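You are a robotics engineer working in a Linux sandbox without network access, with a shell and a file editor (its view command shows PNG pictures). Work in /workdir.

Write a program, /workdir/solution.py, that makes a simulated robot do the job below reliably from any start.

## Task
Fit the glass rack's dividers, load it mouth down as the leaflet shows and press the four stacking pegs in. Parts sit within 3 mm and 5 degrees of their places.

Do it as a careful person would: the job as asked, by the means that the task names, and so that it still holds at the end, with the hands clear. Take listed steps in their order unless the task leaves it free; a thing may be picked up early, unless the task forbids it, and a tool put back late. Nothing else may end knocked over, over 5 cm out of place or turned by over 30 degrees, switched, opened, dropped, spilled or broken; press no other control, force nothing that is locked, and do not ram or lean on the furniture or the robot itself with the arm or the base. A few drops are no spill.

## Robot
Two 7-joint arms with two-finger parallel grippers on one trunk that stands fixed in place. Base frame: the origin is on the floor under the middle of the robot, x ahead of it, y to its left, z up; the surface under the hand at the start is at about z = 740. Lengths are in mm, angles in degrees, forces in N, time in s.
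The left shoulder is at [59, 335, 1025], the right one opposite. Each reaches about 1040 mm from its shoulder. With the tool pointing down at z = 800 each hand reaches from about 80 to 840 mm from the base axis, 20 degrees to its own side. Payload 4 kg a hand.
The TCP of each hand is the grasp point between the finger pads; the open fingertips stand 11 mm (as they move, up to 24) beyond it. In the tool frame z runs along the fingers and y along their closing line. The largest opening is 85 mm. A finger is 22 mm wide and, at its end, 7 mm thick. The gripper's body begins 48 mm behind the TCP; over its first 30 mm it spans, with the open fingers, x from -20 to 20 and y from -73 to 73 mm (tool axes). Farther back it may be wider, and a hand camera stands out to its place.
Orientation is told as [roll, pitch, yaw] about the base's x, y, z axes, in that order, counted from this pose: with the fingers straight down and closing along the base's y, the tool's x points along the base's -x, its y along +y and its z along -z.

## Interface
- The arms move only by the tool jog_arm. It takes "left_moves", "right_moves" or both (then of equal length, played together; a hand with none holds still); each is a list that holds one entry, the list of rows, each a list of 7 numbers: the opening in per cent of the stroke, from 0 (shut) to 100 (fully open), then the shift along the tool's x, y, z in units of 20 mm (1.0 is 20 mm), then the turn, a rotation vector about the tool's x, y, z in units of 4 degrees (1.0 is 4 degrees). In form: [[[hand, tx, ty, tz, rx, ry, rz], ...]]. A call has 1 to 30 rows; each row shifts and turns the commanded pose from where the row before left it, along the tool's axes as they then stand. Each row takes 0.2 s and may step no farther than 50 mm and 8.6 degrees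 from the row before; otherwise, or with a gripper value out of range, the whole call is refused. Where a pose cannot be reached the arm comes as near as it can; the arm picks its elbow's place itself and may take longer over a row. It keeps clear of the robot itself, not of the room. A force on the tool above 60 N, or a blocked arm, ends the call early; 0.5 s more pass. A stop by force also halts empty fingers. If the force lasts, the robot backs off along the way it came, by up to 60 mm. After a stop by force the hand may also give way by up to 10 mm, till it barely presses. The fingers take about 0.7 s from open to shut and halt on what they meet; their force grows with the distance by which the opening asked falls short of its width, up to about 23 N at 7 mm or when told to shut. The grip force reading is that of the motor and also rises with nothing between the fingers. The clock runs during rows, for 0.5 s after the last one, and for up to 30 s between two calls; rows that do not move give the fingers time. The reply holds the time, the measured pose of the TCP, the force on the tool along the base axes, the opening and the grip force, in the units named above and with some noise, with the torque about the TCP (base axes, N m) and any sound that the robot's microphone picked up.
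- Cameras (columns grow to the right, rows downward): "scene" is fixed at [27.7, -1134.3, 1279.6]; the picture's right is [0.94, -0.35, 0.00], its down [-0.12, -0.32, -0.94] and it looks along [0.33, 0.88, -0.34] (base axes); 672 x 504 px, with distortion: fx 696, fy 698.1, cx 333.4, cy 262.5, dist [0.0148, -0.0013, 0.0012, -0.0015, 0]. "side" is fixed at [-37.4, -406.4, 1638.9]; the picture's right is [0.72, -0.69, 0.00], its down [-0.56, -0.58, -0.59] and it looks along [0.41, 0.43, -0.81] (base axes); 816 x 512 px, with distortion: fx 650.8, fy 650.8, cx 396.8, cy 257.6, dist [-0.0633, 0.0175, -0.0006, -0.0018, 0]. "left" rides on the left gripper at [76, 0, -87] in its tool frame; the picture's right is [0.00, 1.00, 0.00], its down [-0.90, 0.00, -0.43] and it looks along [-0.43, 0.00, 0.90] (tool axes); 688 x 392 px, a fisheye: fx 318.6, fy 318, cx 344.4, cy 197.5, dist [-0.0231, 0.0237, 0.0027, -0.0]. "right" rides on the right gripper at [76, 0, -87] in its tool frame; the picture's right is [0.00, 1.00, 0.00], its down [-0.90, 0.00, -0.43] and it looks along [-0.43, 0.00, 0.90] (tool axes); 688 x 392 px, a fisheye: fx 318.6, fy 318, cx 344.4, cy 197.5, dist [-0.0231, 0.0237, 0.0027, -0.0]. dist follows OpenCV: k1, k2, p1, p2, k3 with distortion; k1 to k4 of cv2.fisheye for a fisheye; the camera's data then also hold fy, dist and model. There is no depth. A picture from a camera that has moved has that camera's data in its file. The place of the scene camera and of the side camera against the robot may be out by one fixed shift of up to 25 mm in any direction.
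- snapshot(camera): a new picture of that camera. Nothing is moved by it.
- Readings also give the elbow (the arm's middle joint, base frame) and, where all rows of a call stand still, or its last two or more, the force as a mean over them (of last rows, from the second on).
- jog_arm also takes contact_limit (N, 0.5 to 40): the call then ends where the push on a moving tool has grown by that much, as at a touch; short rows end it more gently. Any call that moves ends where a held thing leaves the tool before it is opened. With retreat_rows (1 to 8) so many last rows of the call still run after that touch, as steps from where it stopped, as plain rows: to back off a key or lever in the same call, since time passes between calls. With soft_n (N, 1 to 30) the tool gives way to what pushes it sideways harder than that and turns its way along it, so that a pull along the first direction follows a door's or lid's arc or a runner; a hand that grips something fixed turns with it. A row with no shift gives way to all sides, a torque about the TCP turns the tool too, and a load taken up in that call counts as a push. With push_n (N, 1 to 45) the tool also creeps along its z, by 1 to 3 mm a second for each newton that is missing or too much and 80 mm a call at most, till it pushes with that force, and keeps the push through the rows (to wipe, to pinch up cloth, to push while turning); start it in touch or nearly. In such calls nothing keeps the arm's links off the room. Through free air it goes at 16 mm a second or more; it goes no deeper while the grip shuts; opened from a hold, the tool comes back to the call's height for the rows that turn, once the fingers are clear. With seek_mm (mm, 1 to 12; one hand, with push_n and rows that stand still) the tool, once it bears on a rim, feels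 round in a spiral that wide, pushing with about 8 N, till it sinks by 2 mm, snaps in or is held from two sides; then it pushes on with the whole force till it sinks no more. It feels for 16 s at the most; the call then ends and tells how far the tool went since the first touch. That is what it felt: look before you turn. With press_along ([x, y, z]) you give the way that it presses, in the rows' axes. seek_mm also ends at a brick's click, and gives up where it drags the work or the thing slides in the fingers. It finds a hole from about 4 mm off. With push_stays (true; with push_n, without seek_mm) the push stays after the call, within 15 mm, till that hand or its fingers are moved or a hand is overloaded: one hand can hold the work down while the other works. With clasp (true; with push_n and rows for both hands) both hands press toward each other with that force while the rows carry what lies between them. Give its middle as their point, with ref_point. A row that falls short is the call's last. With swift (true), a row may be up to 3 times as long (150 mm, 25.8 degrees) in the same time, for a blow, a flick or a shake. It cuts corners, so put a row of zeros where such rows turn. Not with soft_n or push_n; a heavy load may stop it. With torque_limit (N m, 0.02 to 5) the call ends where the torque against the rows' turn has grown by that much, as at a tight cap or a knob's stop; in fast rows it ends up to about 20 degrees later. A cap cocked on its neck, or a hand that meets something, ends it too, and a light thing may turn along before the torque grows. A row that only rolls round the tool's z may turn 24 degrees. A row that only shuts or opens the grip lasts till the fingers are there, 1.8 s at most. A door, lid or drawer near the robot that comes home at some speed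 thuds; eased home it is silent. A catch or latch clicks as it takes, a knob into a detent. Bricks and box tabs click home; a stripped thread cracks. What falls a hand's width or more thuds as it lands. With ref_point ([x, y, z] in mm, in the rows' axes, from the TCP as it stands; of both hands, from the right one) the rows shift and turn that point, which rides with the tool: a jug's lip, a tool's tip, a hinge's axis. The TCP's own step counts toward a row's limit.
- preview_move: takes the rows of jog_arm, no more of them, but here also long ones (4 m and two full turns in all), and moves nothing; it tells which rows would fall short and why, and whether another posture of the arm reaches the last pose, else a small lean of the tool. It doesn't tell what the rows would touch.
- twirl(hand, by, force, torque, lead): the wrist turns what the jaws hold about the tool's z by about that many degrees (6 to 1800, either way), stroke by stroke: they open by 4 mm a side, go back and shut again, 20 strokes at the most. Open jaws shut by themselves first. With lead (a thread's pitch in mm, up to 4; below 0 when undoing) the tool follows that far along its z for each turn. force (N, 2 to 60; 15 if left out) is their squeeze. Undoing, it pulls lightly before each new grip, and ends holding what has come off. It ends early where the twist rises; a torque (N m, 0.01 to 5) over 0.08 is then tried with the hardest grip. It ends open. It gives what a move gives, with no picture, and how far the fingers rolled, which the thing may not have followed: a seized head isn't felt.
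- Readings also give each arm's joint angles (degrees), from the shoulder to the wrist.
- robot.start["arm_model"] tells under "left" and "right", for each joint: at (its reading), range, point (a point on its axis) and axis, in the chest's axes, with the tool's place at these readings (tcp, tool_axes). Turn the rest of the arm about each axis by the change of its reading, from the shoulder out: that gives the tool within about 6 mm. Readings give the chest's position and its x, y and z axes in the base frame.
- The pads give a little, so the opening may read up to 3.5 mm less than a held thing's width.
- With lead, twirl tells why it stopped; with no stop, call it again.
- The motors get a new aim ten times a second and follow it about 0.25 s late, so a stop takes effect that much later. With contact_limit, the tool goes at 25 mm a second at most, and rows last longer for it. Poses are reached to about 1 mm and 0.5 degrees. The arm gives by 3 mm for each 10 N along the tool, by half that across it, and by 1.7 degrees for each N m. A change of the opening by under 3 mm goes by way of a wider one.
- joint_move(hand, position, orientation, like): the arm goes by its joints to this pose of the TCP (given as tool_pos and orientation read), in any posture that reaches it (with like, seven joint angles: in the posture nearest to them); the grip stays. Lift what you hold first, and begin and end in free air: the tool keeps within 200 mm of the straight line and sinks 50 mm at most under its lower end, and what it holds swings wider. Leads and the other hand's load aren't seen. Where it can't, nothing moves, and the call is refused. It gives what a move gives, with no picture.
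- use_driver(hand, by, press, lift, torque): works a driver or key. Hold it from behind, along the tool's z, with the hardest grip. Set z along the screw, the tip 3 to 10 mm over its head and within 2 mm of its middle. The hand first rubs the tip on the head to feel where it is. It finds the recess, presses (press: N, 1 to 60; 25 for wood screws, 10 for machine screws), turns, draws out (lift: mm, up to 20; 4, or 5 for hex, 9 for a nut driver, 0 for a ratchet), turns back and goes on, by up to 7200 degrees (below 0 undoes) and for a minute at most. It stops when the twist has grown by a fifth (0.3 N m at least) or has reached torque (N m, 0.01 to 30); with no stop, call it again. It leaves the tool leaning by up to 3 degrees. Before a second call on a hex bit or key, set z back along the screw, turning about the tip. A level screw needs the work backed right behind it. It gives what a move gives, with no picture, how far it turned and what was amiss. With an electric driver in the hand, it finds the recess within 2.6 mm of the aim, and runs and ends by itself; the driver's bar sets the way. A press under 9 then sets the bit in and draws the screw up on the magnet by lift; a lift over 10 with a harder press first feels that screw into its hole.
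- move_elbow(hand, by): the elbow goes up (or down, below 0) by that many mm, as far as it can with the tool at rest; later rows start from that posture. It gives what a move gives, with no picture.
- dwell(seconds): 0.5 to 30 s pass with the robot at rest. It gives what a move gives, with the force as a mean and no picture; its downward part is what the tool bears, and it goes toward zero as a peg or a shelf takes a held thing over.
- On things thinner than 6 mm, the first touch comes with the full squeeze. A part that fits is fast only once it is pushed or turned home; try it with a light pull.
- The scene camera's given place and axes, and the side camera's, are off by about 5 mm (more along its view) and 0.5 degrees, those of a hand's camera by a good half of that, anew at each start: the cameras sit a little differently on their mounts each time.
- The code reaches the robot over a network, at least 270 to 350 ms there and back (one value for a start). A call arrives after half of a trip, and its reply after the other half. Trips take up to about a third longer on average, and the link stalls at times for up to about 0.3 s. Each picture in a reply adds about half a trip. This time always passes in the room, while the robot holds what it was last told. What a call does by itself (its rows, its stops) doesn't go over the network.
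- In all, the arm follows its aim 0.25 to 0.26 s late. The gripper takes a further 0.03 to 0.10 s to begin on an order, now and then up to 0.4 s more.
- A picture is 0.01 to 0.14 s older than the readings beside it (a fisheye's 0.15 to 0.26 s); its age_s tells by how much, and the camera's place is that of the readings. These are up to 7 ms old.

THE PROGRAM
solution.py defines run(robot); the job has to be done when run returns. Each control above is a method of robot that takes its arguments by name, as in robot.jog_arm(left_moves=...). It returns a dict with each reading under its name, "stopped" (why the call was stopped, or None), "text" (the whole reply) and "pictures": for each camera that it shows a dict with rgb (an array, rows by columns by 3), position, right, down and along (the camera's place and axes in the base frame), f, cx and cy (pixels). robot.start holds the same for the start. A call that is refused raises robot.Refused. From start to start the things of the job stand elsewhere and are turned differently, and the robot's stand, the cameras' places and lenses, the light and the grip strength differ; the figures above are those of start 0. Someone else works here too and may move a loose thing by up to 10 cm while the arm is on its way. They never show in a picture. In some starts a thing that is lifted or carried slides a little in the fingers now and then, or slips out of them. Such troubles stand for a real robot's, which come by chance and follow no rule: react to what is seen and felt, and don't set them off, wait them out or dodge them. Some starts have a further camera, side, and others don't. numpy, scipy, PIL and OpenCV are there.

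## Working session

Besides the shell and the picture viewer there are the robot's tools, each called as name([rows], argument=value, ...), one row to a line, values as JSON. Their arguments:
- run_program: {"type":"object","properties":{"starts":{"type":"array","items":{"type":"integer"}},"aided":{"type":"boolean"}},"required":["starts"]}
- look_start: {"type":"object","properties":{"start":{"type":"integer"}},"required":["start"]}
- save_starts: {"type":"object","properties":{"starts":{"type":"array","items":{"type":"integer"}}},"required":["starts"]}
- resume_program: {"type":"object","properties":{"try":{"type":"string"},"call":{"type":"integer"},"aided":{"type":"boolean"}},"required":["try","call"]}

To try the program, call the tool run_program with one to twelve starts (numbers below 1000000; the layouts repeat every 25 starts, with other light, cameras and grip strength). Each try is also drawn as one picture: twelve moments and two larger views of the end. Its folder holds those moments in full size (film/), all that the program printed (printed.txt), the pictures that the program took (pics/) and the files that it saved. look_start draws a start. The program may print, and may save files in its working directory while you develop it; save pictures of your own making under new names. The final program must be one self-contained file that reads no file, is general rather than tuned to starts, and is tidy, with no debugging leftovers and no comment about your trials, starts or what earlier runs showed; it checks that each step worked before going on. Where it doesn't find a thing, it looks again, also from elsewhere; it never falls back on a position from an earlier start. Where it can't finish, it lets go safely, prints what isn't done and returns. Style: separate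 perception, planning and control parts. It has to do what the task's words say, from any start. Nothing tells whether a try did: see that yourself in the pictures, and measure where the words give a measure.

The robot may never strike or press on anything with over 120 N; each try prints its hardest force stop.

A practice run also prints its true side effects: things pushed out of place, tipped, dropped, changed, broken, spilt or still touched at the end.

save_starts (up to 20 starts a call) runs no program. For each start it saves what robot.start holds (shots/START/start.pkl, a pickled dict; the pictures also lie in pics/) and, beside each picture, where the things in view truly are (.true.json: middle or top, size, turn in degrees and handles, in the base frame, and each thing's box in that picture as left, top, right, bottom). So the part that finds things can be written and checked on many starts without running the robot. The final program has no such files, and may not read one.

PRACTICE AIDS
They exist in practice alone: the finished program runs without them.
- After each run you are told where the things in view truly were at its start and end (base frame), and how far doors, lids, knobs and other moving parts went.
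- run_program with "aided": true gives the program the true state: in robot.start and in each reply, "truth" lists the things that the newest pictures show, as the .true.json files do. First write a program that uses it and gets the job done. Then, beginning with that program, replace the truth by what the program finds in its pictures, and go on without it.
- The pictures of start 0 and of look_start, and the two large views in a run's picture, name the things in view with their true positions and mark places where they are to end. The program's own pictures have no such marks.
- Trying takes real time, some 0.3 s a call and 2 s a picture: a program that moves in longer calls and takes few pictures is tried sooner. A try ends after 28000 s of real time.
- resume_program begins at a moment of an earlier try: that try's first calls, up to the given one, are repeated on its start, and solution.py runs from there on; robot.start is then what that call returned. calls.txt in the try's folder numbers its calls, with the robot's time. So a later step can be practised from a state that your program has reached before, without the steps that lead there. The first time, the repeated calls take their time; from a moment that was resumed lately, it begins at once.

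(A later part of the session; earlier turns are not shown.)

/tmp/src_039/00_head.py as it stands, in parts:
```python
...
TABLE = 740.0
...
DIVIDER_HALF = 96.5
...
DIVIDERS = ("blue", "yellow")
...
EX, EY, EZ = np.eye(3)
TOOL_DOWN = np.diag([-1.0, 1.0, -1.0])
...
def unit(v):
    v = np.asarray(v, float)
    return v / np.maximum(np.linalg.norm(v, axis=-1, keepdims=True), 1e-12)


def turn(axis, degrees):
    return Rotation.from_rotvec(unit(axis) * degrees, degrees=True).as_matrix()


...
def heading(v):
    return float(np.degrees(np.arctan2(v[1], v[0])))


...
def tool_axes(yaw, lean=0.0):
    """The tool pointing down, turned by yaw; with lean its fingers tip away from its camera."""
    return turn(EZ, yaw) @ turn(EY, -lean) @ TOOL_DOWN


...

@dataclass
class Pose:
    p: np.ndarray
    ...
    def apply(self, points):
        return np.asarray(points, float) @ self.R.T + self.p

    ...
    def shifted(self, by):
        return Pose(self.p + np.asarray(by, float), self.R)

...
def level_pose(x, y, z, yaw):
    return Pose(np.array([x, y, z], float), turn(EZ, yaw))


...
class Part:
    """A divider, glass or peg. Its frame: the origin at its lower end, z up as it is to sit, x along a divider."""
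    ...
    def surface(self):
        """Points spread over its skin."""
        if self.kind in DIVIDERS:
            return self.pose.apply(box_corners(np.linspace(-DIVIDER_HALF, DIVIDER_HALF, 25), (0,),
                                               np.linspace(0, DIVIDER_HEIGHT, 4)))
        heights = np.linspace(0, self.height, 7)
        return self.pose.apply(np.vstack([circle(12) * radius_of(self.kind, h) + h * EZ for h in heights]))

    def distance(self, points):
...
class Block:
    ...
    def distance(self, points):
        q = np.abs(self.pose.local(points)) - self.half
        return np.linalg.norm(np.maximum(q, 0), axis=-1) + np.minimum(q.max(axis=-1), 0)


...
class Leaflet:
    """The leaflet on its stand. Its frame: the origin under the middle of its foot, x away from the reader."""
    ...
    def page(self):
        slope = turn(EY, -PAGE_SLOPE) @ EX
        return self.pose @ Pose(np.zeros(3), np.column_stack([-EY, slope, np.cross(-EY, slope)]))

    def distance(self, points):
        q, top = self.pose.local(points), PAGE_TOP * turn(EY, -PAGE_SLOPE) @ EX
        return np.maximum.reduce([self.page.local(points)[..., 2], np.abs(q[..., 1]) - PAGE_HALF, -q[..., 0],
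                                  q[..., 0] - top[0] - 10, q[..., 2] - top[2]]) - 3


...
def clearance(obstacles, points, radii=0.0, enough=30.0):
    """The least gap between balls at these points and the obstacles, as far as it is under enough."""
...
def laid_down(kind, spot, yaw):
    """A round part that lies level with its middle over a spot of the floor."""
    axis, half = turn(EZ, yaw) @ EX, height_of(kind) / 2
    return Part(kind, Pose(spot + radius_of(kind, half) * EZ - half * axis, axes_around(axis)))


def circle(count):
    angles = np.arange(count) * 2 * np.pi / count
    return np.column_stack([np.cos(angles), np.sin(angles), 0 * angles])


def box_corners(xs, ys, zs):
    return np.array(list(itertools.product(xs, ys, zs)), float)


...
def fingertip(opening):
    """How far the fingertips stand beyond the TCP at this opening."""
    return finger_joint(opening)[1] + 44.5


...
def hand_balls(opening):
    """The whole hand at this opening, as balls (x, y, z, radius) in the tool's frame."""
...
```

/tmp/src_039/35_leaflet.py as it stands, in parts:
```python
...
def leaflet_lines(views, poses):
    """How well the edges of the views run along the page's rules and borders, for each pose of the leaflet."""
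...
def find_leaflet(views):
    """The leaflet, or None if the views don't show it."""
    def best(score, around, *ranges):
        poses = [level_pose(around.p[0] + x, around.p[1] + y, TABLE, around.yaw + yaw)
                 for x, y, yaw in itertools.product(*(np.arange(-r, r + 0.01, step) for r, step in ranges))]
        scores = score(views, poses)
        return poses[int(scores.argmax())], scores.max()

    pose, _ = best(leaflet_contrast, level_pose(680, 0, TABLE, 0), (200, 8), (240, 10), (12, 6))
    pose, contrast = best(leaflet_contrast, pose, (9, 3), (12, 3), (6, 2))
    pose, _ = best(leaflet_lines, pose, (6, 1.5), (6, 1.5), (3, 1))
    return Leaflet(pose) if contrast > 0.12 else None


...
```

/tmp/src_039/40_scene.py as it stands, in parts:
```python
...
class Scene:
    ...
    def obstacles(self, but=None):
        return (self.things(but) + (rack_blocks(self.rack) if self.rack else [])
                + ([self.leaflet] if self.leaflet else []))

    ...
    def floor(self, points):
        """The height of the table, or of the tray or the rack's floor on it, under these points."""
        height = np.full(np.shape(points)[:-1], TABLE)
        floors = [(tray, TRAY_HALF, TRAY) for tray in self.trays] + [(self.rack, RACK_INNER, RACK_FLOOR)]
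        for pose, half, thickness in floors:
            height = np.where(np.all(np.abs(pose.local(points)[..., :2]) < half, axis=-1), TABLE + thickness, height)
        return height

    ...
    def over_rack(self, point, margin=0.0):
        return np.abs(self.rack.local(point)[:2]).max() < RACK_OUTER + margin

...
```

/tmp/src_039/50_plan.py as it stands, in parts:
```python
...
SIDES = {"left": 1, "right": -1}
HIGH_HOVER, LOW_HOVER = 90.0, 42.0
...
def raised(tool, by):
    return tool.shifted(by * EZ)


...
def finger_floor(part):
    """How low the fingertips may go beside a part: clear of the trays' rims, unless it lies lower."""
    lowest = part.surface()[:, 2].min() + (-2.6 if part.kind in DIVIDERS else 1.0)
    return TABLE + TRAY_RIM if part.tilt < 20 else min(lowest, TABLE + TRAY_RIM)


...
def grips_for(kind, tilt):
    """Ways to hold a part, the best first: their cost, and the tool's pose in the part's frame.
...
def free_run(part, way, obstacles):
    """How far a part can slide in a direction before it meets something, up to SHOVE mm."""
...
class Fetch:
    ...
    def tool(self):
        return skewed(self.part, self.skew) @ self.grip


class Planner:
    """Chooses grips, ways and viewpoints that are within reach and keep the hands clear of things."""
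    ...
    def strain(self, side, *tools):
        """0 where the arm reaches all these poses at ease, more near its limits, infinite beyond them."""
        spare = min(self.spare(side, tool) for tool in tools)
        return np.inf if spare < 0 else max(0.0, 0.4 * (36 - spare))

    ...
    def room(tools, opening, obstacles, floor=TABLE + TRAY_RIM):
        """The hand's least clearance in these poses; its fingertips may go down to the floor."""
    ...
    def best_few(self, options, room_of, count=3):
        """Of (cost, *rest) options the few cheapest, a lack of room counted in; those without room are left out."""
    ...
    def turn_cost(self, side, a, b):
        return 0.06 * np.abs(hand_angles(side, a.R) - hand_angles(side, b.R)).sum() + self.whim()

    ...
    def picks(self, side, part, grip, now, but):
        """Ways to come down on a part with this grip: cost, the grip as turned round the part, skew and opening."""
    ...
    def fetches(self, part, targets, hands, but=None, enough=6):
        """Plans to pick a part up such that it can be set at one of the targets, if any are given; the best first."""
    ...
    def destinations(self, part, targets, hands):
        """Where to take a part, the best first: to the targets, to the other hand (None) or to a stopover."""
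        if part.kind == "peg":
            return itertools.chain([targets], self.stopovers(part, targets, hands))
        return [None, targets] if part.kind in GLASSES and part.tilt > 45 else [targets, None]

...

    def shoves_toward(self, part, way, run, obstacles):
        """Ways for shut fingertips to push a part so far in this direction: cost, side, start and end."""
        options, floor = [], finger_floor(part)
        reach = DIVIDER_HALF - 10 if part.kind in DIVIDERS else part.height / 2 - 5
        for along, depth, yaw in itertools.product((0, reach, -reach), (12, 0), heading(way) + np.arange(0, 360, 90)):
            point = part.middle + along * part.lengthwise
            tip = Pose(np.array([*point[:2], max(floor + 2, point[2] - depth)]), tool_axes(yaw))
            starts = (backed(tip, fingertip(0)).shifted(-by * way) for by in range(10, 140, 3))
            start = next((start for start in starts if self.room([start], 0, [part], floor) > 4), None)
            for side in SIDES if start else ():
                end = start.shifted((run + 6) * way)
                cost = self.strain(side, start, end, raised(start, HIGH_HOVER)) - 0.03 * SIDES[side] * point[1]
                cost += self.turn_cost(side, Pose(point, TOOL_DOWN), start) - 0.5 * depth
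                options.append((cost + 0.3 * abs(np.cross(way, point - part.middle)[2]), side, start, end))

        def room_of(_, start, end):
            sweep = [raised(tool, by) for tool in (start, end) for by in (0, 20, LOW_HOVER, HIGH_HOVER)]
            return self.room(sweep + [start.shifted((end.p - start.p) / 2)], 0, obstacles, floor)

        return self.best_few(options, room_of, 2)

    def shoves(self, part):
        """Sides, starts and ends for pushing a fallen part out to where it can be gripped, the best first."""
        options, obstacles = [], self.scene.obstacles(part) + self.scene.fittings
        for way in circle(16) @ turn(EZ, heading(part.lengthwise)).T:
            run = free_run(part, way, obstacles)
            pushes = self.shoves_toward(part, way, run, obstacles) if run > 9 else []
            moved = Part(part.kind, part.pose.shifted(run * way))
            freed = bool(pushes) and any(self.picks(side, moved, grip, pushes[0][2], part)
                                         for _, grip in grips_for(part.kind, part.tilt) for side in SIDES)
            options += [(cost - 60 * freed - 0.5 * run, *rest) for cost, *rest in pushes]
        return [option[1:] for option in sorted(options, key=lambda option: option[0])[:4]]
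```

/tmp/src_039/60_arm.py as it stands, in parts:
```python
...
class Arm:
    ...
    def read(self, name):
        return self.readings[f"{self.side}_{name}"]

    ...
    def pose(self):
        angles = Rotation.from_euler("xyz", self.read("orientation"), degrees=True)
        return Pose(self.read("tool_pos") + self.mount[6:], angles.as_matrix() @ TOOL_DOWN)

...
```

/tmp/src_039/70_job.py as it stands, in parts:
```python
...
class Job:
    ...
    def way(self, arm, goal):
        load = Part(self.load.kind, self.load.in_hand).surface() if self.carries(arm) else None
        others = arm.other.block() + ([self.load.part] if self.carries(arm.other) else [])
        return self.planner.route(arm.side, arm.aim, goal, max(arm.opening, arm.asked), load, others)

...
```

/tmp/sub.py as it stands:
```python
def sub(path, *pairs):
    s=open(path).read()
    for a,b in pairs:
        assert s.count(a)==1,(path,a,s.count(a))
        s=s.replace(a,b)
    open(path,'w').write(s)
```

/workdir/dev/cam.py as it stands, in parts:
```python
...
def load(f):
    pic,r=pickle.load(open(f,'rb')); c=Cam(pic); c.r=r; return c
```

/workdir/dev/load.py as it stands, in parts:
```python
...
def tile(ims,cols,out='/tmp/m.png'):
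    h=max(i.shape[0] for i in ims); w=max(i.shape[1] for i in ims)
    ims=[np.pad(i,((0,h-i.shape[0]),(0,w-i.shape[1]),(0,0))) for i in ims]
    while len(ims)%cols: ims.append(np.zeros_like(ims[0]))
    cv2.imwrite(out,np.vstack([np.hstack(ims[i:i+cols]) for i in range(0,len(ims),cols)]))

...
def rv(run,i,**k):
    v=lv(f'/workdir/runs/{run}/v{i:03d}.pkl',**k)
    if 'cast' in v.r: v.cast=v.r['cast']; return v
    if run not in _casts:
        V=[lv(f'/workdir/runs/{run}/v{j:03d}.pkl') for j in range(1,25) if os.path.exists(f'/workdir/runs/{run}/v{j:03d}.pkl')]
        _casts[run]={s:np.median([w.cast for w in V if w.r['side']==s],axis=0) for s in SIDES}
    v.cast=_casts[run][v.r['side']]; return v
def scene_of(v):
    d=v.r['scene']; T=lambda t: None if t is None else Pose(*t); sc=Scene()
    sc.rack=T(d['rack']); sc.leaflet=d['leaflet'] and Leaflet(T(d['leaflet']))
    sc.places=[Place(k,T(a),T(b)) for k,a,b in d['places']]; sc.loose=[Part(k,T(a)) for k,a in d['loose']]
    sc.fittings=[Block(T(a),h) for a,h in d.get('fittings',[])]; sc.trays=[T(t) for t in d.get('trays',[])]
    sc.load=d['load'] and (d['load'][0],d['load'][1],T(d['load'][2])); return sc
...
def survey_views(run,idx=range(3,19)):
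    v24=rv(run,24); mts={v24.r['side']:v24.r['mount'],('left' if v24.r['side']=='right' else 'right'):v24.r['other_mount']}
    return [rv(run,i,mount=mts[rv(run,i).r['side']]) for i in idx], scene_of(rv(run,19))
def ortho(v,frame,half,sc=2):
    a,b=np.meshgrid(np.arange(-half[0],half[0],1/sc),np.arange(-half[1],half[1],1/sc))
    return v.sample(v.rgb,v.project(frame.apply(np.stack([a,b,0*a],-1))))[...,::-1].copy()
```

```bash
cd /workdir; cat > /tmp/c2.py <<'E'
exec(open('/workdir/dev/load.py').read())
run='039_start310'
V,S=survey_views(run)
print([(v.r['side'],v.pose.p.round()) for v in V])
L=Leaflet(level_pose(673,-10,TABLE,0))
ims=[]
for v in V[:4]+V[8:12]:
    fr=L.page@Pose(np.array([0,150.,0]),np.eye(3))
    im=ortho(v,fr,(230,170),sc=1.5)[::-1].copy()
    def px(a,b): return (int((a+230)*1.5),int((170-(b-150))*1.5))
    for a in (-210,-201.3,0,201.3,210):
        for b in range(10,300,20): cv2.circle(im,px(a,b),1,(0,0,255),-1)
    for b in (8,13.5,101,189,307):
        for a in range(-200,201,20): cv2.circle(im,px(a,b),1,(0,0,255),-1)
    ims.append(im)
tile([ims[i] for i in (0,1,2,4,5,6)],3)
E
python3 /tmp/c2.py; grep -n "def grain_along" -A14 src/30_parts.py
```

```text
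[('left', array([ 430.,  110., 1046.])), ('left', array([ 438.,   -9., 1018.])), ('left', array([325.,  -9., 985.])), ('left', array([ 506.,   10., 1037.])), ('left', array([ 486.,  -11., 1037.])), ('left', array([ 517.,  121., 1055.])), ('left', array([ 746.,  293., 1079.])), ('left', array([ 464.,  294., 1077.])), ('right', array([ 429., -122., 1051.])), ('right', array([ 438.,   -3., 1020.])), ('right', array([325.,  -3., 988.])), ('right', array([ 508.,  -25., 1040.])), ('right', array([ 485.,   -7., 1041.])), ('right', array([ 517., -138., 1060.])), ('right', array([ 745., -307., 1077.])), ('right', array([ 465., -308., 1079.]))]
157:def grain_along(view, points, tangents):
158-    """How well the view's edges run along the tangents at these points, from -1 to 1."""
159-    pixels = view.project(points)
160-    u, v = np.moveaxis(unit(view.project(points + tangents) - pixels), -1, 0)
161-    grain = view.sample(cv2.GaussianBlur(view.grain, (0, 0), 1.6), pixels)
162-    return grain[..., 0] * (v * v - u * u) - grain[..., 1] * 2 * u * v
163-
164-
165-def outline_scores(views, kind, bases, axes):
166-    """How well the edges of the views run along those of a round part, for each of many poses."""
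167-    total, count = np.zeros(len(bases)), np.zeros(len(bases))
168-    for view in views:
169-        rows = np.flatnonzero(view.sees(bases + axes * height_of(kind) / 2))
170-        for chunk in np.array_split(rows, 1 + len(rows) // 4000) if len(rows) else ():
171-            points, tangents, _, _, seen = round_edges(kind, bases[chunk], axes[chunk], view.pose.p, 18)
```

View /tmp/m.png

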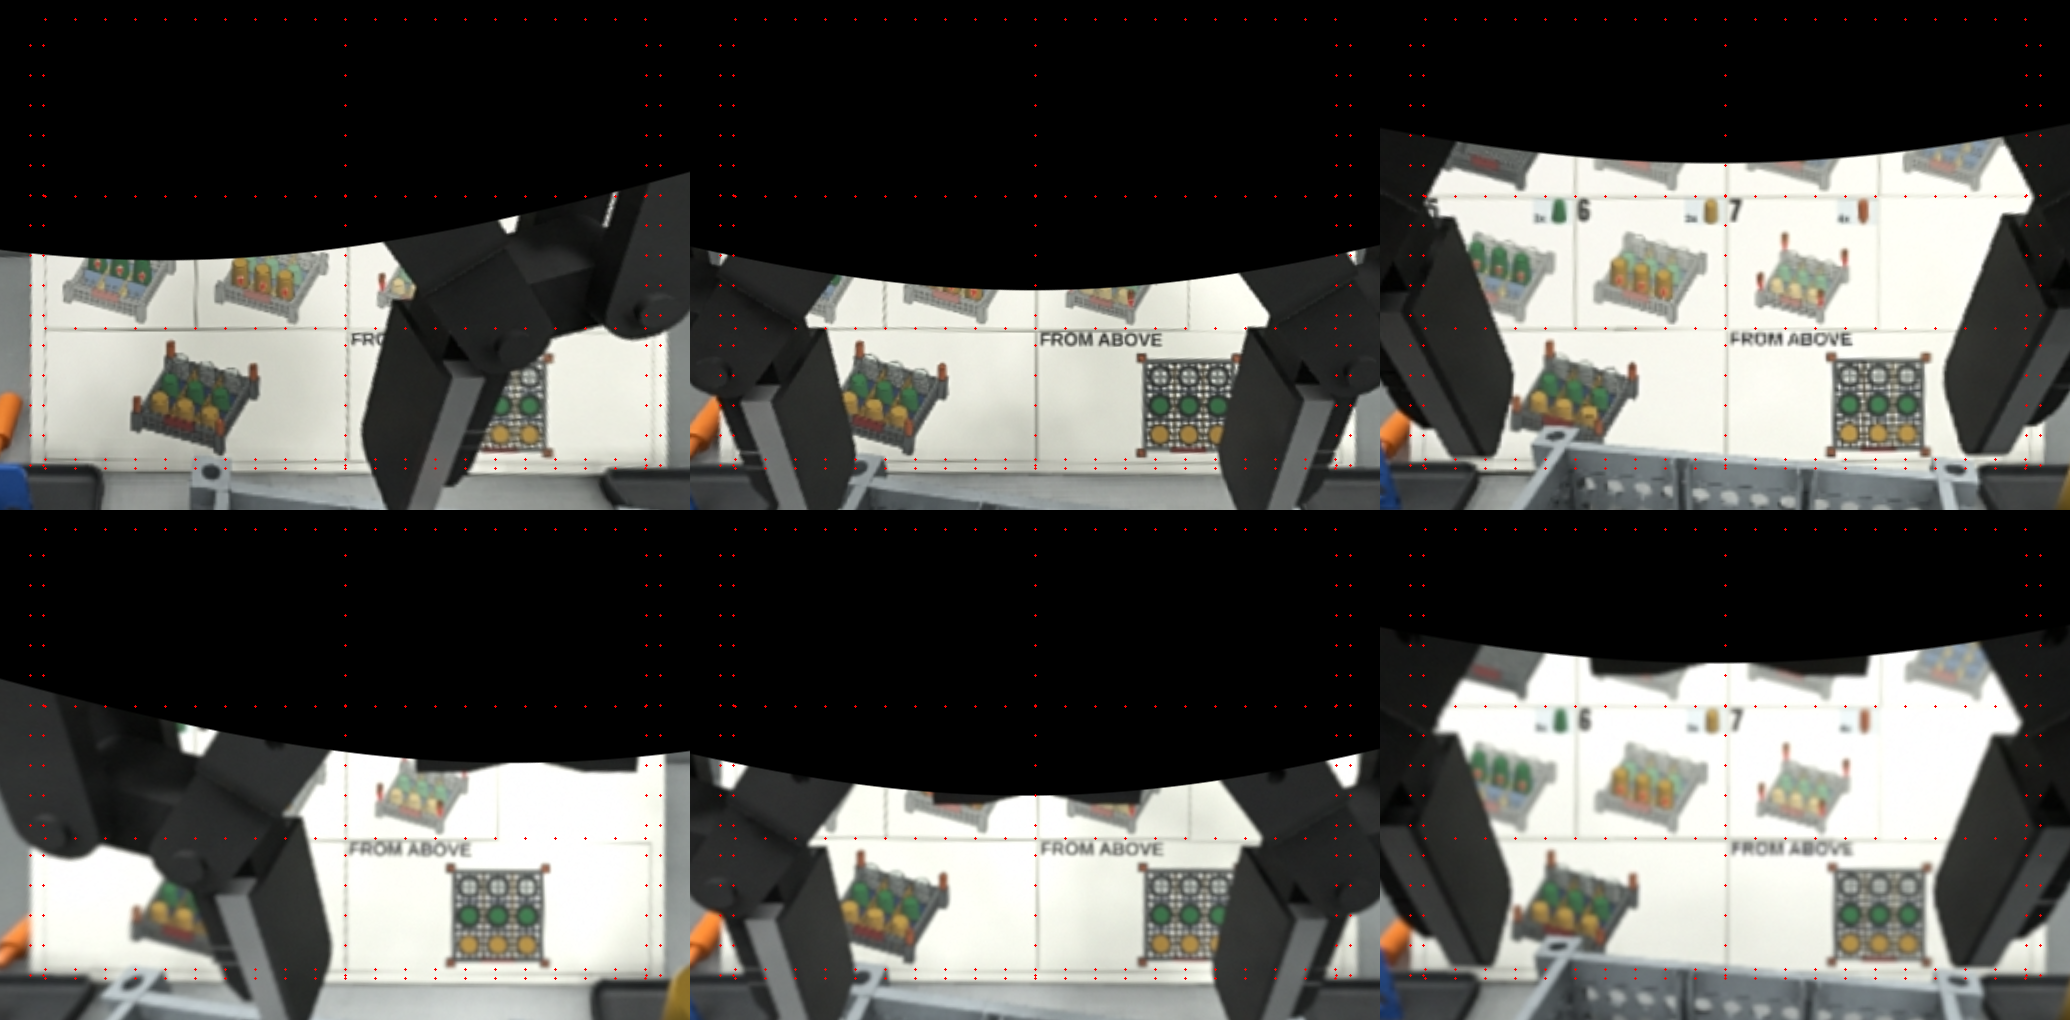

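```bash
cd /workdir; cat > /tmp/c3.py <<'E'
exec(open('/workdir/dev/load.py').read())
def best(views,score, around, *ranges):
    poses = [level_pose(around.p[0] + x, around.p[1] + y, TABLE, around.yaw + yaw)
             for x, y, yaw in itertools.product(*(np.arange(-r, r + 0.01, step) for r, step in ranges))]
    scores = score(views, poses)
    return poses[int(scores.argmax())], scores.max()
f=lambda p:'[%.1f %.1f %.1f] %.2f'%(*p[0].p[:2],p[0].yaw,p[1])
for run in sys.argv[1:]:
    try: V,S=survey_views(run)
    except Exception as e: print(run,e); continue
    W=V[:4]+V[8:12]; t=time.time()
    a=best(W,leaflet_contrast,S.leaflet.pose,(9, 3), (12, 3), (6, 2))
    b=best(W,leaflet_lines,a[0],(6, 1.5), (9, 1.5), (7, 1))
    c=best(W,leaflet_lines,b[0],(1.5, .5), (1.5, .5), (1, .5))
    b2=best(V,leaflet_lines,a[0],(6, 1.5), (9, 1.5), (7, 1))
    c2=best(V,leaflet_lines,b2[0],(1.5, .5), (1.5, .5), (1, .5))
    print(run,f((S.leaflet.pose,leaflet_lines(W,[S.leaflet.pose])[0])),'|',f(a),'|',f(c),'|',f(c2),'%.0fs'%(time.time()-t),flush=True)
E
(python3 /tmp/c3.py 039_start31{0,1,2,3,4,5} 025_start210 > /tmp/o1 &  python3 /tmp/c3.py 039_start31{6,7,8,9} 039_start32{0,1} 017_start160 > /tmp/o2; wait; cat /tmp/o1 /tmp/o2)
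```

```text
039_start310 [672.5 -7.0 -3.0] 2.16 | [678.5 -7.0 -7.0] 2.22 | [671.5 -10.5 -0.5] 2.38 | [671.0 -10.5 -0.5] 3.54 2s
039_start311 [720.5 3.0 -1.0] 2.46 | [723.5 6.0 1.0] 2.29 | [720.5 3.5 -1.0] 2.46 | [720.5 3.0 -0.5] 3.25 2s
039_start312 [667.0 1.5 -1.0] 2.24 | [667.0 -1.5 -3.0] 2.28 | [667.5 0.5 -0.0] 2.26 | [667.5 1.0 -0.0] 3.24 2s
039_start313 [682.0 111.5 -3.0] 1.69 | [679.0 105.5 -1.0] 2.09 | [674.0 110.5 -1.0] 2.37 | [673.5 110.5 -1.0] 3.99 2s
039_start314 [674.5 -54.5 -1.0] 2.29 | [668.5 -48.5 -1.0] 2.21 | [673.5 -54.0 -1.0] 2.30 | [673.0 -54.0 -1.0] 3.24 1s
039_start315 [587.0 50.0 -4.0] 2.39 | [587.0 56.0 -4.0] 2.32 | [586.5 51.0 -4.0] 2.40 | [587.0 51.5 -4.5] 3.47 2s
025_start210 [674.0 -10.0 -1.0] 2.28 | [677.0 -16.0 1.0] 2.26 | [672.5 -10.0 -0.5] 2.32 | [671.5 -10.0 -0.5] 3.48 2s
039_start316 [618.0 -50.0 0.0] 2.33 | [615.0 -44.0 0.0] 2.18 | [617.5 -49.5 0.0] 2.33 | [617.0 -49.0 0.0] 3.38 2s
039_start317 [612.0 -10.0 1.0] 2.28 | [615.0 -7.0 3.0] 2.21 | [612.5 -8.5 0.5] 2.29 | [611.5 -8.5 0.5] 3.78 2s
039_start318 [835.5 -15.5 -1.0] 2.34 | [838.5 -12.5 -1.0] 2.26 | [836.0 -15.0 -2.0] 2.37 | [835.5 -15.0 -2.0] 2.45 2s
039_start319 [570.0 -50.0 -1.0] 2.28 | [573.0 -47.0 -5.0] 2.15 | [569.0 -50.5 -0.0] 2.34 | [568.0 -50.5 -0.0] 3.95 2s
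039_start320 [619.5 -5.5 0.0] 2.36 | [613.5 -5.5 2.0] 2.36 | [619.5 -6.0 0.5] 2.37 | [619.5 -6.0 0.5] 3.42 2s
039_start321 [621.0 32.5 -2.0] 2.36 | [618.0 38.5 -4.0] 2.23 | [620.5 33.0 -2.0] 2.37 | [619.5 33.0 -1.5] 3.56 2s
017_start160 [672.5 -10.0 -1.0] 2.37 | [675.5 -4.0 -5.0] 2.20 | [672.0 -11.0 -0.5] 2.37 | [671.0 -11.0 -0.5] 3.52 1s
```

```bash
cd /workdir; cat dev/drops.py; cat src/60_arm.py
```

```text
# ---- development only: forced drops
_DROP_KINDS,_DROP_P,_ROWS,_STOP_AFTER=DIVIDERS,0.5,(2,12),4
_armed=[None]; _rng=[None]; _dropped=set()
_tu=Job.take_up
def _tu2(self,arm,kind,pose,awkward):
    _tu(self,arm,kind,pose,awkward)
    if _rng[0] is None: _rng[0]=np.random.default_rng(int(abs(self.scene.rack.p[0]*1e4)))
    n=sum(bool(p.filled) for p in self.scene.places)
    if kind in _DROP_KINDS and n not in _dropped and not awkward:
        _dropped.add(n)
        if _rng[0].random()<_DROP_P: _armed[0]=(arm,int(_rng[0].integers(*_ROWS)))
Job.take_up=_tu2
_j3=Arm._jog
def _jog3(self,poses,**o):
    if not (_armed[0] and _armed[0][0] is self and len(poses)>_armed[0][1] and not o): return _j3(self,poses,**o)
    k=_armed[0][1]; _armed[0]=None; poses=poses[:k+2]; rows=self._rows(poses)
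    for r in rows[k-1:]: r[0]=min(100,(self.opening+9)/0.85)
    self._note(self.robot.jog_arm(**{f"{self.side}_moves":[rows]})); _calls[0]+=1
    self.aim=poses[-1]; self.asked=0; log('!! FORCED DROP row',k,poses[k-1].p)
    _j3(self,[raised(self.aim,10),raised(self.aim,20)]*1)
    self.readings['stopped']='the held thing left the tool'
Arm._jog=_jog3
_fn=Job.fill_next
class _Done(Exception): pass
def _fn2(self):
    if sum(bool(p.filled) for p in self.scene.places)>=_STOP_AFTER: raise _Done
    return _fn(self)
Job.fill_next=_fn2
_do=Job.do
def _do2(self):
    try: _do(self)
    except _Done: pass
Job.do=_do2


# ======================================================================================
# Control
# ======================================================================================

ARM_SPRING = 1.2  # N for each mm that a pressing hand stays behind its aim
PEG_PUSH = 20.0
ELBOW_OUT = [-40, 20, -60, 95, 20, 70, 140]
EASY_JOINTS = np.array([[-115, 5, -150, 0, -80, 0, -180], [110, 126, 35, 145, 120, 117, 180]])


class Setback(Exception):
    """A step did not work out; the job takes stock and tries again."""


class Arm:
    """One arm: moves its hand along straight lines, works its fingers and takes its pictures."""

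    def __init__(self, robot, side, readings):
        self.robot, self.side, self.readings = robot, side, readings
        self.mount = np.zeros(9)
        self.aim = self.pose
        self.asked = self.opening
        self.casts = []
        self.other = None

    def read(self, name):
        return self.readings[f"{self.side}_{name}"]

    @property
    def pose(self):
        angles = Rotation.from_euler("xyz", self.read("orientation"), degrees=True)
        return Pose(self.read("tool_pos") + self.mount[6:], angles.as_matrix() @ TOOL_DOWN)

    @property
    def opening(self):
        return float(self.read("grip_width"))

    @property
    def force(self):
        return np.array(self.read("ft_force"), float)

    @property
    def pressing(self):
        return np.linalg.norm(self.force) > 3

    @property
    def stopped(self):
        return self.readings.get("stopped") or ""

    @property
    def heard(self):
        return str(self.readings.get("heard") or "")

    @property
    def twisted(self):
        """Whether the arm has got into a posture from which its joints soon come to their ends."""
        joints = np.array(self.read("joint angles"))
        return bool(np.any((joints < EASY_JOINTS[0]) | (joints > EASY_JOINTS[1])))

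    def set_mount(self, mount):
        self.aim = self.aim.shifted(mount[6:] - self.mount[6:])
        self.mount = mount

    def _rows(self, poses):
        hand = float(np.clip(100 * self.asked / STROKE, 0, 100))
        return [[hand, *(a.local(b.p) / 20).tolist(), *(to_rotvec(a.R.T @ b.R) / 4).tolist()]
                for a, b in zip([self.aim, *poses], poses)]

    def _note(self, reply):
        self.readings.clear()
        self.readings.update(reply)

    def _jog(self, poses, **options):
        try:
            self._note(self.robot.jog_arm(**{f"{self.side}_moves": [self._rows(poses)]}, **options))
        except self.robot.Refused as refusal:
            raise Setback(f"a move of the {self.side} hand was refused") from refusal
        self.aim = poses[-1]
        if self.stopped or "push_n" in options or not (self.pressing or self.pose.near(self.aim, 6, 1.5)):
            self.aim = self.pose
        elif not self.pressing:
            shift, rotation = self.pose.p - self.aim.p, to_rotvec(self.aim.R.T @ self.pose.R)
            self.aim = Pose(self.aim.p + 0.4 * shift, self.aim.R @ from_rotvec(0.4 * rotation))

    def can_pass(self, waypoints):
        """Asks the robot whether the arm would reach all along this way."""
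        poses = path_through(self.side, [self.aim, *waypoints], 400.0, 75.0)
        poses = [b for a, b in zip([None, *poses], poses) if a is not b]
        try:
            reply = self.robot.preview_move(**{f"{self.side}_moves": [self._rows(poses[:30])]})
        except self.robot.Refused:
            return True
        return "fall short" not in reply["text"]

    def move(self, *waypoints, step=40.0, **options):
        """Goes through the waypoints; tells whether the hand got there without a stop."""
        kept = [self.aim]
        for pose in waypoints[:-1]:
            if not pose.near(kept[-1], 2, 1):
                kept.append(pose)
        poses = path_through(self.side, kept + [waypoints[-1]], step)
        poses += poses[-1:] * (1 if len(poses) < 6 or options else 3)
        for first in range(0, len(poses), 30):
            self._jog(poses[first:first + 30], **options)
            goal = poses[first:first + 30][-1]
            if not (self.stopped or options or self.pose.near(goal, 6, 3)) and self.pose.near(goal, 20, 6):
                self._jog([goal] * 2)
            if self.stopped or not self.pose.near(goal, 6, 3):
                return False
        return True

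    def untwist(self, point):
        """Goes by the joints to a point, with the tool pointing down and the elbow up and out."""
        with suppress(self.robot.Refused):
            self._note(self.robot.joint_move(hand=self.side, position=(point - self.mount[6:]).tolist(),
                                             orientation=[0, 0, 0], like=ELBOW_OUT))
            self.aim = self.pose

    def nudge(self, goal, **options):
        """Moves by the difference between the goal and the hand's measured pose."""
        pose = self.pose
        return self.move(Pose(self.aim.p + goal.p - pose.p, goal.R @ pose.R.T @ self.aim.R), **options)

    def settle(self, goal, within=0.5, tries=3):
        """Trims the hand's pose by small moves until it is within so many mm of the goal, sideways."""
        for _ in range(tries):
            shift, rotation = goal.p - self.pose.p, to_rotvec(self.pose.R.T @ goal.R)
            if np.linalg.norm(shift[:2]) < within and abs(shift[2]) < 1.5 and np.linalg.norm(rotation) < 0.5:
                break
            if not self.nudge(goal):
                break

    def feel_to(self, goal, limit, slack):
        """Goes slowly to the goal or to a touch, and on again if over slack mm remain; gives the mm that remain."""
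        way = unit(goal.p - self.pose.p)
        left = (goal.p - self.pose.p) @ way
        for _ in range(4):
            self.nudge(goal, step=5.0, contact_limit=limit)
            before, left = left, (goal.p - self.pose.p) @ way
            if left < slack or before - left < 1.5 or "left the tool" in self.stopped:
                break
        return float(left)

    def press(self, force, most):
        """Presses straight down up to the force or by most mm, then eases off; gives what was heard."""
        start, sounds = self.pose.p[2], ""
        for _ in range(3):
            missing, left = force - self.force[2], most - (start - self.pose.p[2])
            if missing < 3 or left < 0.5:
                break
            self.move(raised(self.aim, -missing / ARM_SPRING - min(left, 8)), step=5.0, contact_limit=float(missing))
            sounds += self.heard
            if self.stopped:
                break
        self.ease()
        return sounds

    def ease(self):
        """Takes the push off whatever the hand presses on."""
        if self.pressing:
            self.move(self.pose, step=10.0)

    def seek(self, force, width):
        """Presses down and feels round for a hole; gives what was heard."""
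        self._jog([self.aim] * 3, push_n=force, seek_mm=width, press_along=(-EZ @ self.aim.R).tolist())
        return self.heard

    def grip(self, opening):
        self.asked = opening
        self._jog([self.aim] * 2)

    def draw_back(self, by):
        """Opens the fingers a little and draws the hand back along them."""
        self.grip(min(self.opening + 14, STROKE))
        self.move(backed(self.aim, by), step=20.0)

    def block(self, tool=None):
        """Boxes round the hand and its camera, for the other hand to keep clear of."""
        tool = tool or self.pose
        return [Block.spanning(tool, (-60, 85), (-85, 85), (-380, 35)),
                Block.spanning(tool, (0, 120), (-45, 45), (-140, -65))]

    def view(self, picture):
        solids = [arm.pose.apply(part) for arm in (self, self.other) for part in finger_parts(arm.opening)]
        ball = np.vstack([np.eye(3), -np.eye(3), unit(box_corners(*[(-1, 1)] * 3))]) * 1.15
        solids += [self.other.pose.apply(b[:3] + b[3] * ball) for b in body_balls()]
        view = View(picture, solids, self.mount)
        self.casts.append(view.cast)
        view.cast = np.median(self.casts, axis=0)
        return view

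    def look(self):
        return self.view(self.robot.snapshot(camera=self.side)["pictures"][self.side])
```

```bash
cd /workdir; cat > /tmp/e1.py <<'E'
exec(open('/tmp/sub.py').read())
sub('/workdir/src/35_leaflet.py',
('''    pose, _ = best(leaflet_lines, pose, (6, 1.5), (6, 1.5), (3, 1))
''','''    pose, _ = best(leaflet_lines, pose, (10.5, 1.5), (10.5, 1.5), (7, 1))
    pose, _ = best(leaflet_lines, pose, (1.5, 0.5), (1.5, 0.5), (1, 0.5))
'''))
E
python3 /tmp/e1.py; cat > /tmp/c4.py <<'E'
# Monte Carlo: lying pegs close to things in the layout-10 scene
exec(open('/workdir/dev/load.py').read())
v=rv('039_start310',113); S=scene_of(v); S.leaflet=Leaflet(level_pose(671.5,-10.5,TABLE,-0.5))
start=pickle.load(open('/workdir/shots/0/start.pkl','rb')); P=Planner(S,start)
hands={s:Pose(np.array([445,450*SIDES[s],1030.]),tool_axes(0)) for s in SIDES}
targets=[S.rack@p.pose for p in S.places if not p.filled]
def plan(part):
    if not any(P.picks(side,part,g,hands[side],None) for _,g in grips_for(part.kind,part.tilt) for side in SIDES): return None
    for goals in P.destinations(part,targets,hands):
        f=P.fetches(part,goals,hands,enough=1)
        if f: return f[0]
def outcome(part,depth=3):
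    out=''
    for k in range(depth+1):
        S.loose=[part]
        if plan(part): return out+'grip'
        if k==depth: break
        sh=P.shoves(part)
        if not sh: return out+'STUCK'
        side,a,b=sh[0]; way=unit(b.p-a.p)
        tips=a.apply(hand_balls(0)[:,:3]); tips=tips[hand_balls(0)[:,2]>0]
        d=np.linalg.norm(b.p-a.p); gap=next((g for g in np.arange(0,d,1.) if part.distance(tips+g*way).min()<0),d)
        part=Part(part.kind,part.pose.shifted((d-gap)*way)); out+='shove%s '%((d-gap)*way[:2]).round()
    return out+'STUCK'
if __name__=='__main__' and sys.argv[1]=='here':
    for y in (229,227.5,226,224,221,218,212):
        t=time.time(); print(y,outcome(laid_down('peg',np.array([711,y,TABLE]),0)),'%.0fs'%(time.time()-t),flush=True)
elif __name__=='__main__':
    rng=np.random.default_rng(int(sys.argv[1])); n=0
    while n<int(sys.argv[2]):
        p=np.array([rng.uniform(320,800),rng.uniform(-470,470),0]); p[2]=S.floor(p)
        part=laid_down('peg',p,rng.uniform(0,360)); S.loose=[]
        if S.over_rack(p): continue
        pts=part.surface(); c=clearance(S.obstacles()+S.fittings,pts); tall=clearance(S.obstacles(),pts)
        if c<0.5 or tall>25 or np.ptp(S.floor(pts))>0: continue
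        n+=1; t=time.time(); print(p.round(),round(heading(part.axis)),'gap %.0f %.0f'%(c,tall),outcome(part),'%.0fs'%(time.time()-t),flush=True)
E
(timeout 550 python3 /tmp/c4.py here > /tmp/o1 &  timeout 550 python3 /tmp/c4.py 1 30 > /tmp/o2; wait; cat /tmp/o1 /tmp/o2)
```

```text
229 grip 7s
227.5 grip 7s
226 shove[ -5. -12.] STUCK 14s
224 shove[ 0. -9.] STUCK 14s
221 STUCK 3s
218 STUCK 3s
212 STUCK 3s
[371. 125. 740.] 137 gap 4 8 grip 6s
[620. 182. 744.] -172 gap 15 24 grip 0s
[ 377. -131.  740.] 34 gap 2 2 grip 7s
[782. 238. 740.] 122 gap 11 11 grip 0s
[623. 109. 740.] 12 gap 4 4 grip 7s
[642. 181. 744.] 59 gap 2 13 grip 6s
[ 418. -138.  740.] -164 gap 17 21 grip 5s
[ 513. -140.  740.] -9 gap 15 15 grip 7s
[ 625. -135.  740.] 77 gap 8 9 shove[-6.  9.] grip 20s
[ 425. -140.  740.] 138 gap 8 16 grip 5s
[ 776. -257.  740.] 59 gap 6 6 grip 2s
[369.  22. 740.] -52 gap 10 10 grip 5s
[581. 117. 740.] -151 gap 10 10 grip 8s
[388.  89. 740.] -65 gap 4 4 grip 10s
[723. 227. 740.] -10 gap 13 13 grip 5s
[ 412. -125.  740.] 6 gap 10 10 grip 9s
[ 772. -251.  740.] 145 gap 5 5 grip 4s
[ 780. -254.  740.] -156 gap 15 15 grip 0s
[ 800. -257.  740.] -143 gap 13 13 grip 0s
[ 345. -111.  740.] -137 gap 5 5 grip 0s
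[355.  17. 740.] 10 gap 19 19 grip 1s
[ 787. -248.  740.] 139 gap 1 1 grip 4s
[ 359. -121.  740.] 145 gap 8 8 grip 0s
[360. -38. 740.] -160 gap 8 8 grip 0s
[481. 138. 740.] -174 gap 3 24 grip 11s
[649. 102. 740.] 75 gap 3 3 grip 5s
[338. -65. 740.] 160 gap 15 15 grip 0s
[796. 237. 740.] -56 gap 10 10 grip 2s
[359.  81. 740.] 17 gap 20 20 grip 1s
[719. 219. 740.] -12 gap 4 4 STUCK 3s
```

```bash
cd /workdir; cat > /tmp/e2.py <<'E'
exec(open('/tmp/sub.py').read())
sub('/workdir/src/00_head.py',('q[..., 2] - top[2]]) - 3','q[..., 2] - top[2]]) - 1.5'))
s=open('/workdir/src/50_plan.py').read()
i=s.index('    def shoves_toward(')
s=s[:i]+'''    def shoves_toward(self, part, way, run, obstacles):
        """Ways for shut fingertips to push a part so far in this direction: cost, side, start and end."""
        options, floor = [], finger_floor(part)
        reach = DIVIDER_HALF - 10 if part.kind in DIVIDERS else part.height / 2 - 5
        for along, depth, yaw, lean in itertools.product((0, reach, -reach), (12, 0, -6), range(0, 360, 90),
                                                         (0, 25, -25)):
            point, R = part.middle + along * part.lengthwise, tool_axes(heading(way) + yaw, lean)
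            edge = R @ [11 * np.sign(-R[2, 0]) * bool(lean), 0, fingertip(0)]
            start, gap = run_up(Pose(np.array([*point[:2], max(floor + 2, point[2] - depth)]) - edge, R), way, part)
            for side in SIDES if start and R[:, 2] @ way < 0.1 else ():
                end = start.shifted((gap + run) * way)
                cost = self.strain(side, start, end, raised(start, HIGH_HOVER)) - 0.03 * SIDES[side] * point[1]
                cost += self.turn_cost(side, Pose(point, TOOL_DOWN), start) - 0.5 * depth + 0.4 * abs(lean)
                options.append((cost + 0.3 * abs(np.cross(way, point - part.middle)[2]), side, start, end))

        def room_of(_, start, end):
            sweep = [raised(tool, by) for tool in (start, end) for by in (0, 20, LOW_HOVER, HIGH_HOVER)]
            return self.room(sweep + [start.shifted((end.p - start.p) / 2)], 0, obstacles, floor)

        return self.best_few(options, room_of, 2)

    def shoves(self, part):
        """Sides, starts and ends for pushing a fallen part to where it can be gripped, or at least has more room."""
        options, obstacles = [], self.scene.obstacles(part) + self.scene.fittings
        for way in circle(16) @ turn(EZ, heading(part.lengthwise)).T:
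            run = free_run(part, way, obstacles)
            pushes = self.shoves_toward(part, way, run, obstacles) if run > 9 else []
            moved = Part(part.kind, part.pose.shifted(run * way))
            freed = bool(pushes) and any(self.picks(side, moved, grip, pushes[0][2], part)
                                         for _, grip in grips_for(part.kind, part.tilt) for side in SIDES)
            if freed or crowding(moved, obstacles) < crowding(part, obstacles):
                options += [(cost - 60 * freed - 0.5 * run, *rest) for cost, *rest in pushes]
        return [option[1:] for option in sorted(options, key=lambda option: option[0])[:4]]
'''
s=s.replace('''@dataclass
class Fetch:''','''def run_up(tool, way, part):
    """Takes a shut hand back against a direction until it is clear of a part.

    Gives that pose and how far the hand goes from there till it touches the part; None and 0 if it never does.
    """
    balls, steps = hand_balls(0), np.arange(0, 150, 1.5)
    gaps = part.distance(tool.apply(balls[balls[:, 2] > -20, :3]) - steps[:, None, None] * way).min(axis=1)
    touch = steps[gaps < -0.5].max(initial=-1)
    clear = steps[(steps > touch) & (gaps > 4)]
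    return (tool.shifted(-clear[0] * way), clear[0] - touch) if touch >= 0 and len(clear) else (None, 0)


def crowding(part, obstacles):
    """How closely things stand round a part."""
    points = part.surface()
    return sum(np.exp(-obstacle.distance(points).min() / 15) for obstacle in obstacles)


@dataclass
class Fetch:''')
open('/workdir/src/50_plan.py','w').write(s)
E
python3 /tmp/e2.py; (timeout 550 python3 /tmp/c4.py here > /tmp/o1 &  timeout 550 python3 /tmp/c4.py 1 30 > /tmp/o2; wait; cat /tmp/o1; grep -v " grip [0-9]*s" /tmp/o2;grep shove /tmp/o2)
```

```text
229 grip 8s
227.5 grip 7s
226 grip 7s
224 shove[50.  0.] grip 22s
221 STUCK 15s
218 STUCK 9s
212 STUCK 5s
[ 625. -135.  740.] 77 gap 8 9 shove[-8. 49.] grip 29s
```

```bash
cd /workdir; cat > /tmp/e3.py <<'E'
exec(open('/tmp/sub.py').read())
sub('/workdir/src/50_plan.py',
('''        for along, depth, yaw, lean in itertools.product((0, reach, -reach), (12, 0, -6), range(0, 360, 90),
                                                         (0, 25, -25)):
            point, R = part.middle + along * part.lengthwise, tool_axes(heading(way) + yaw, lean)
            edge = R @ [11 * np.sign(-R[2, 0]) * bool(lean), 0, fingertip(0)]
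''','''        stances = [(0, 0), (90, 0), (0, 40), (0, -40), (90, 25), (90, -25)]
        for along, depth, (yaw, lean), about in itertools.product((0, reach, -reach), (12, 0, -6), stances, (0, 180)):
            point, R = part.middle + along * part.lengthwise, turn(way, lean) @ tool_axes(heading(way) + yaw + about)
            corners = box_corners((-11, 11), (-7, 7), (fingertip(0),)) @ R.T
            edge = corners[corners[:, 2] < corners[:, 2].min() + 0.1].mean(axis=0)
'''),
('for side in SIDES if start and R[:, 2] @ way < 0.1 else ():','for side in SIDES if start else ():'))
E
python3 /tmp/e3.py; (timeout 550 python3 /tmp/c4.py here > /tmp/o1 &  timeout 550 python3 /tmp/c4.py 2 40 > /tmp/o2; wait; cat /tmp/o1; wc -l /tmp/o2; grep -E "shove|STUCK" /tmp/o2)
```

```text
229 grip 8s
227.5 grip 8s
226 grip 8s
224 shove[47. 20.] grip 25s
221 shove[47. 20.] grip 23s
218 shove[47. 20.] grip 16s
212 STUCK 6s
40 /tmp/o2
[372. 133. 740.] 151 gap 1 6 shove[ -6. -51.] grip 11s
[657. 182. 744.] -95 gap 1 9 shove[ 4. 51.] grip 24s
[371. 139. 740.] 172 gap 1 9 shove[ -7. -50.] grip 20s
[653.  14. 740.] -66 gap 4 4 shove[-18. -48.] grip 26s
```

```bash
cd /workdir; diff -r src /tmp/src_039; python3 dev/unused.py; awk 'length>120' src/*.py
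```

```text
diff -r src/00_head.py /tmp/src_039/00_head.py
229c229
<                                   q[..., 0] - top[0] - 10, q[..., 2] - top[2]]) - 1.5
---
>                                   q[..., 0] - top[0] - 10, q[..., 2] - top[2]]) - 3
diff -r src/35_leaflet.py /tmp/src_039/35_leaflet.py
54,55c54
<     pose, _ = best(leaflet_lines, pose, (10.5, 1.5), (10.5, 1.5), (7, 1))
<     pose, _ = best(leaflet_lines, pose, (1.5, 0.5), (1.5, 0.5), (1, 0.5))
---
>     pose, _ = best(leaflet_lines, pose, (6, 1.5), (6, 1.5), (3, 1))
diff -r src/50_plan.py /tmp/src_039/50_plan.py
167,184d166
< def run_up(tool, way, part):
<     """Takes a shut hand back against a direction until it is clear of a part.
< 
<     Gives that pose and how far the hand goes from there till it touches the part; None and 0 if it never does.
<     """
<     balls, steps = hand_balls(0), np.arange(0, 150, 1.5)
<     gaps = part.distance(tool.apply(balls[balls[:, 2] > -20, :3]) - steps[:, None, None] * way).min(axis=1)
<     touch = steps[gaps < -0.5].max(initial=-1)
<     clear = steps[(steps > touch) & (gaps > 4)]
<     return (tool.shifted(-clear[0] * way), clear[0] - touch) if touch >= 0 and len(clear) else (None, 0)
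< 
< 
< def crowding(part, obstacles):
<     """How closely things stand round a part."""
<     points = part.surface()
<     return sum(np.exp(-obstacle.distance(points).min() / 15) for obstacle in obstacles)
< 
< 
491,496c473,477
<         stances = [(0, 0), (90, 0), (0, 40), (0, -40), (90, 25), (90, -25)]
<         for along, depth, (yaw, lean), about in itertools.product((0, reach, -reach), (12, 0, -6), stances, (0, 180)):
<             point, R = part.middle + along * part.lengthwise, turn(way, lean) @ tool_axes(heading(way) + yaw + about)
<             corners = box_corners((-11, 11), (-7, 7), (fingertip(0),)) @ R.T
<             edge = corners[corners[:, 2] < corners[:, 2].min() + 0.1].mean(axis=0)
<             start, gap = run_up(Pose(np.array([*point[:2], max(floor + 2, point[2] - depth)]) - edge, R), way, part)
---
>         for along, depth, yaw in itertools.product((0, reach, -reach), (12, 0), heading(way) + np.arange(0, 360, 90)):
>             point = part.middle + along * part.lengthwise
>             tip = Pose(np.array([*point[:2], max(floor + 2, point[2] - depth)]), tool_axes(yaw))
>             starts = (backed(tip, fingertip(0)).shifted(-by * way) for by in range(10, 140, 3))
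>             start = next((start for start in starts if self.room([start], 0, [part], floor) > 4), None)
498c479
<                 end = start.shifted((gap + run) * way)
---
>                 end = start.shifted((run + 6) * way)
500c481
<                 cost += self.turn_cost(side, Pose(point, TOOL_DOWN), start) - 0.5 * depth + 0.4 * abs(lean)
---
>                 cost += self.turn_cost(side, Pose(point, TOOL_DOWN), start) - 0.5 * depth
510c491
<         """Sides, starts and ends for pushing a fallen part to where it can be gripped, or at least has more room."""
---
>         """Sides, starts and ends for pushing a fallen part out to where it can be gripped, the best first."""
518,519c499
<             if freed or crowding(moved, obstacles) < crowding(part, obstacles):
<                 options += [(cost - 60 * freed - 0.5 * run, *rest) for cost, *rest in pushes]
---
>             options += [(cost - 60 * freed - 0.5 * run, *rest) for cost, *rest in pushes]
unused arg _ut r
unused arg _ut p
undefined set()
```

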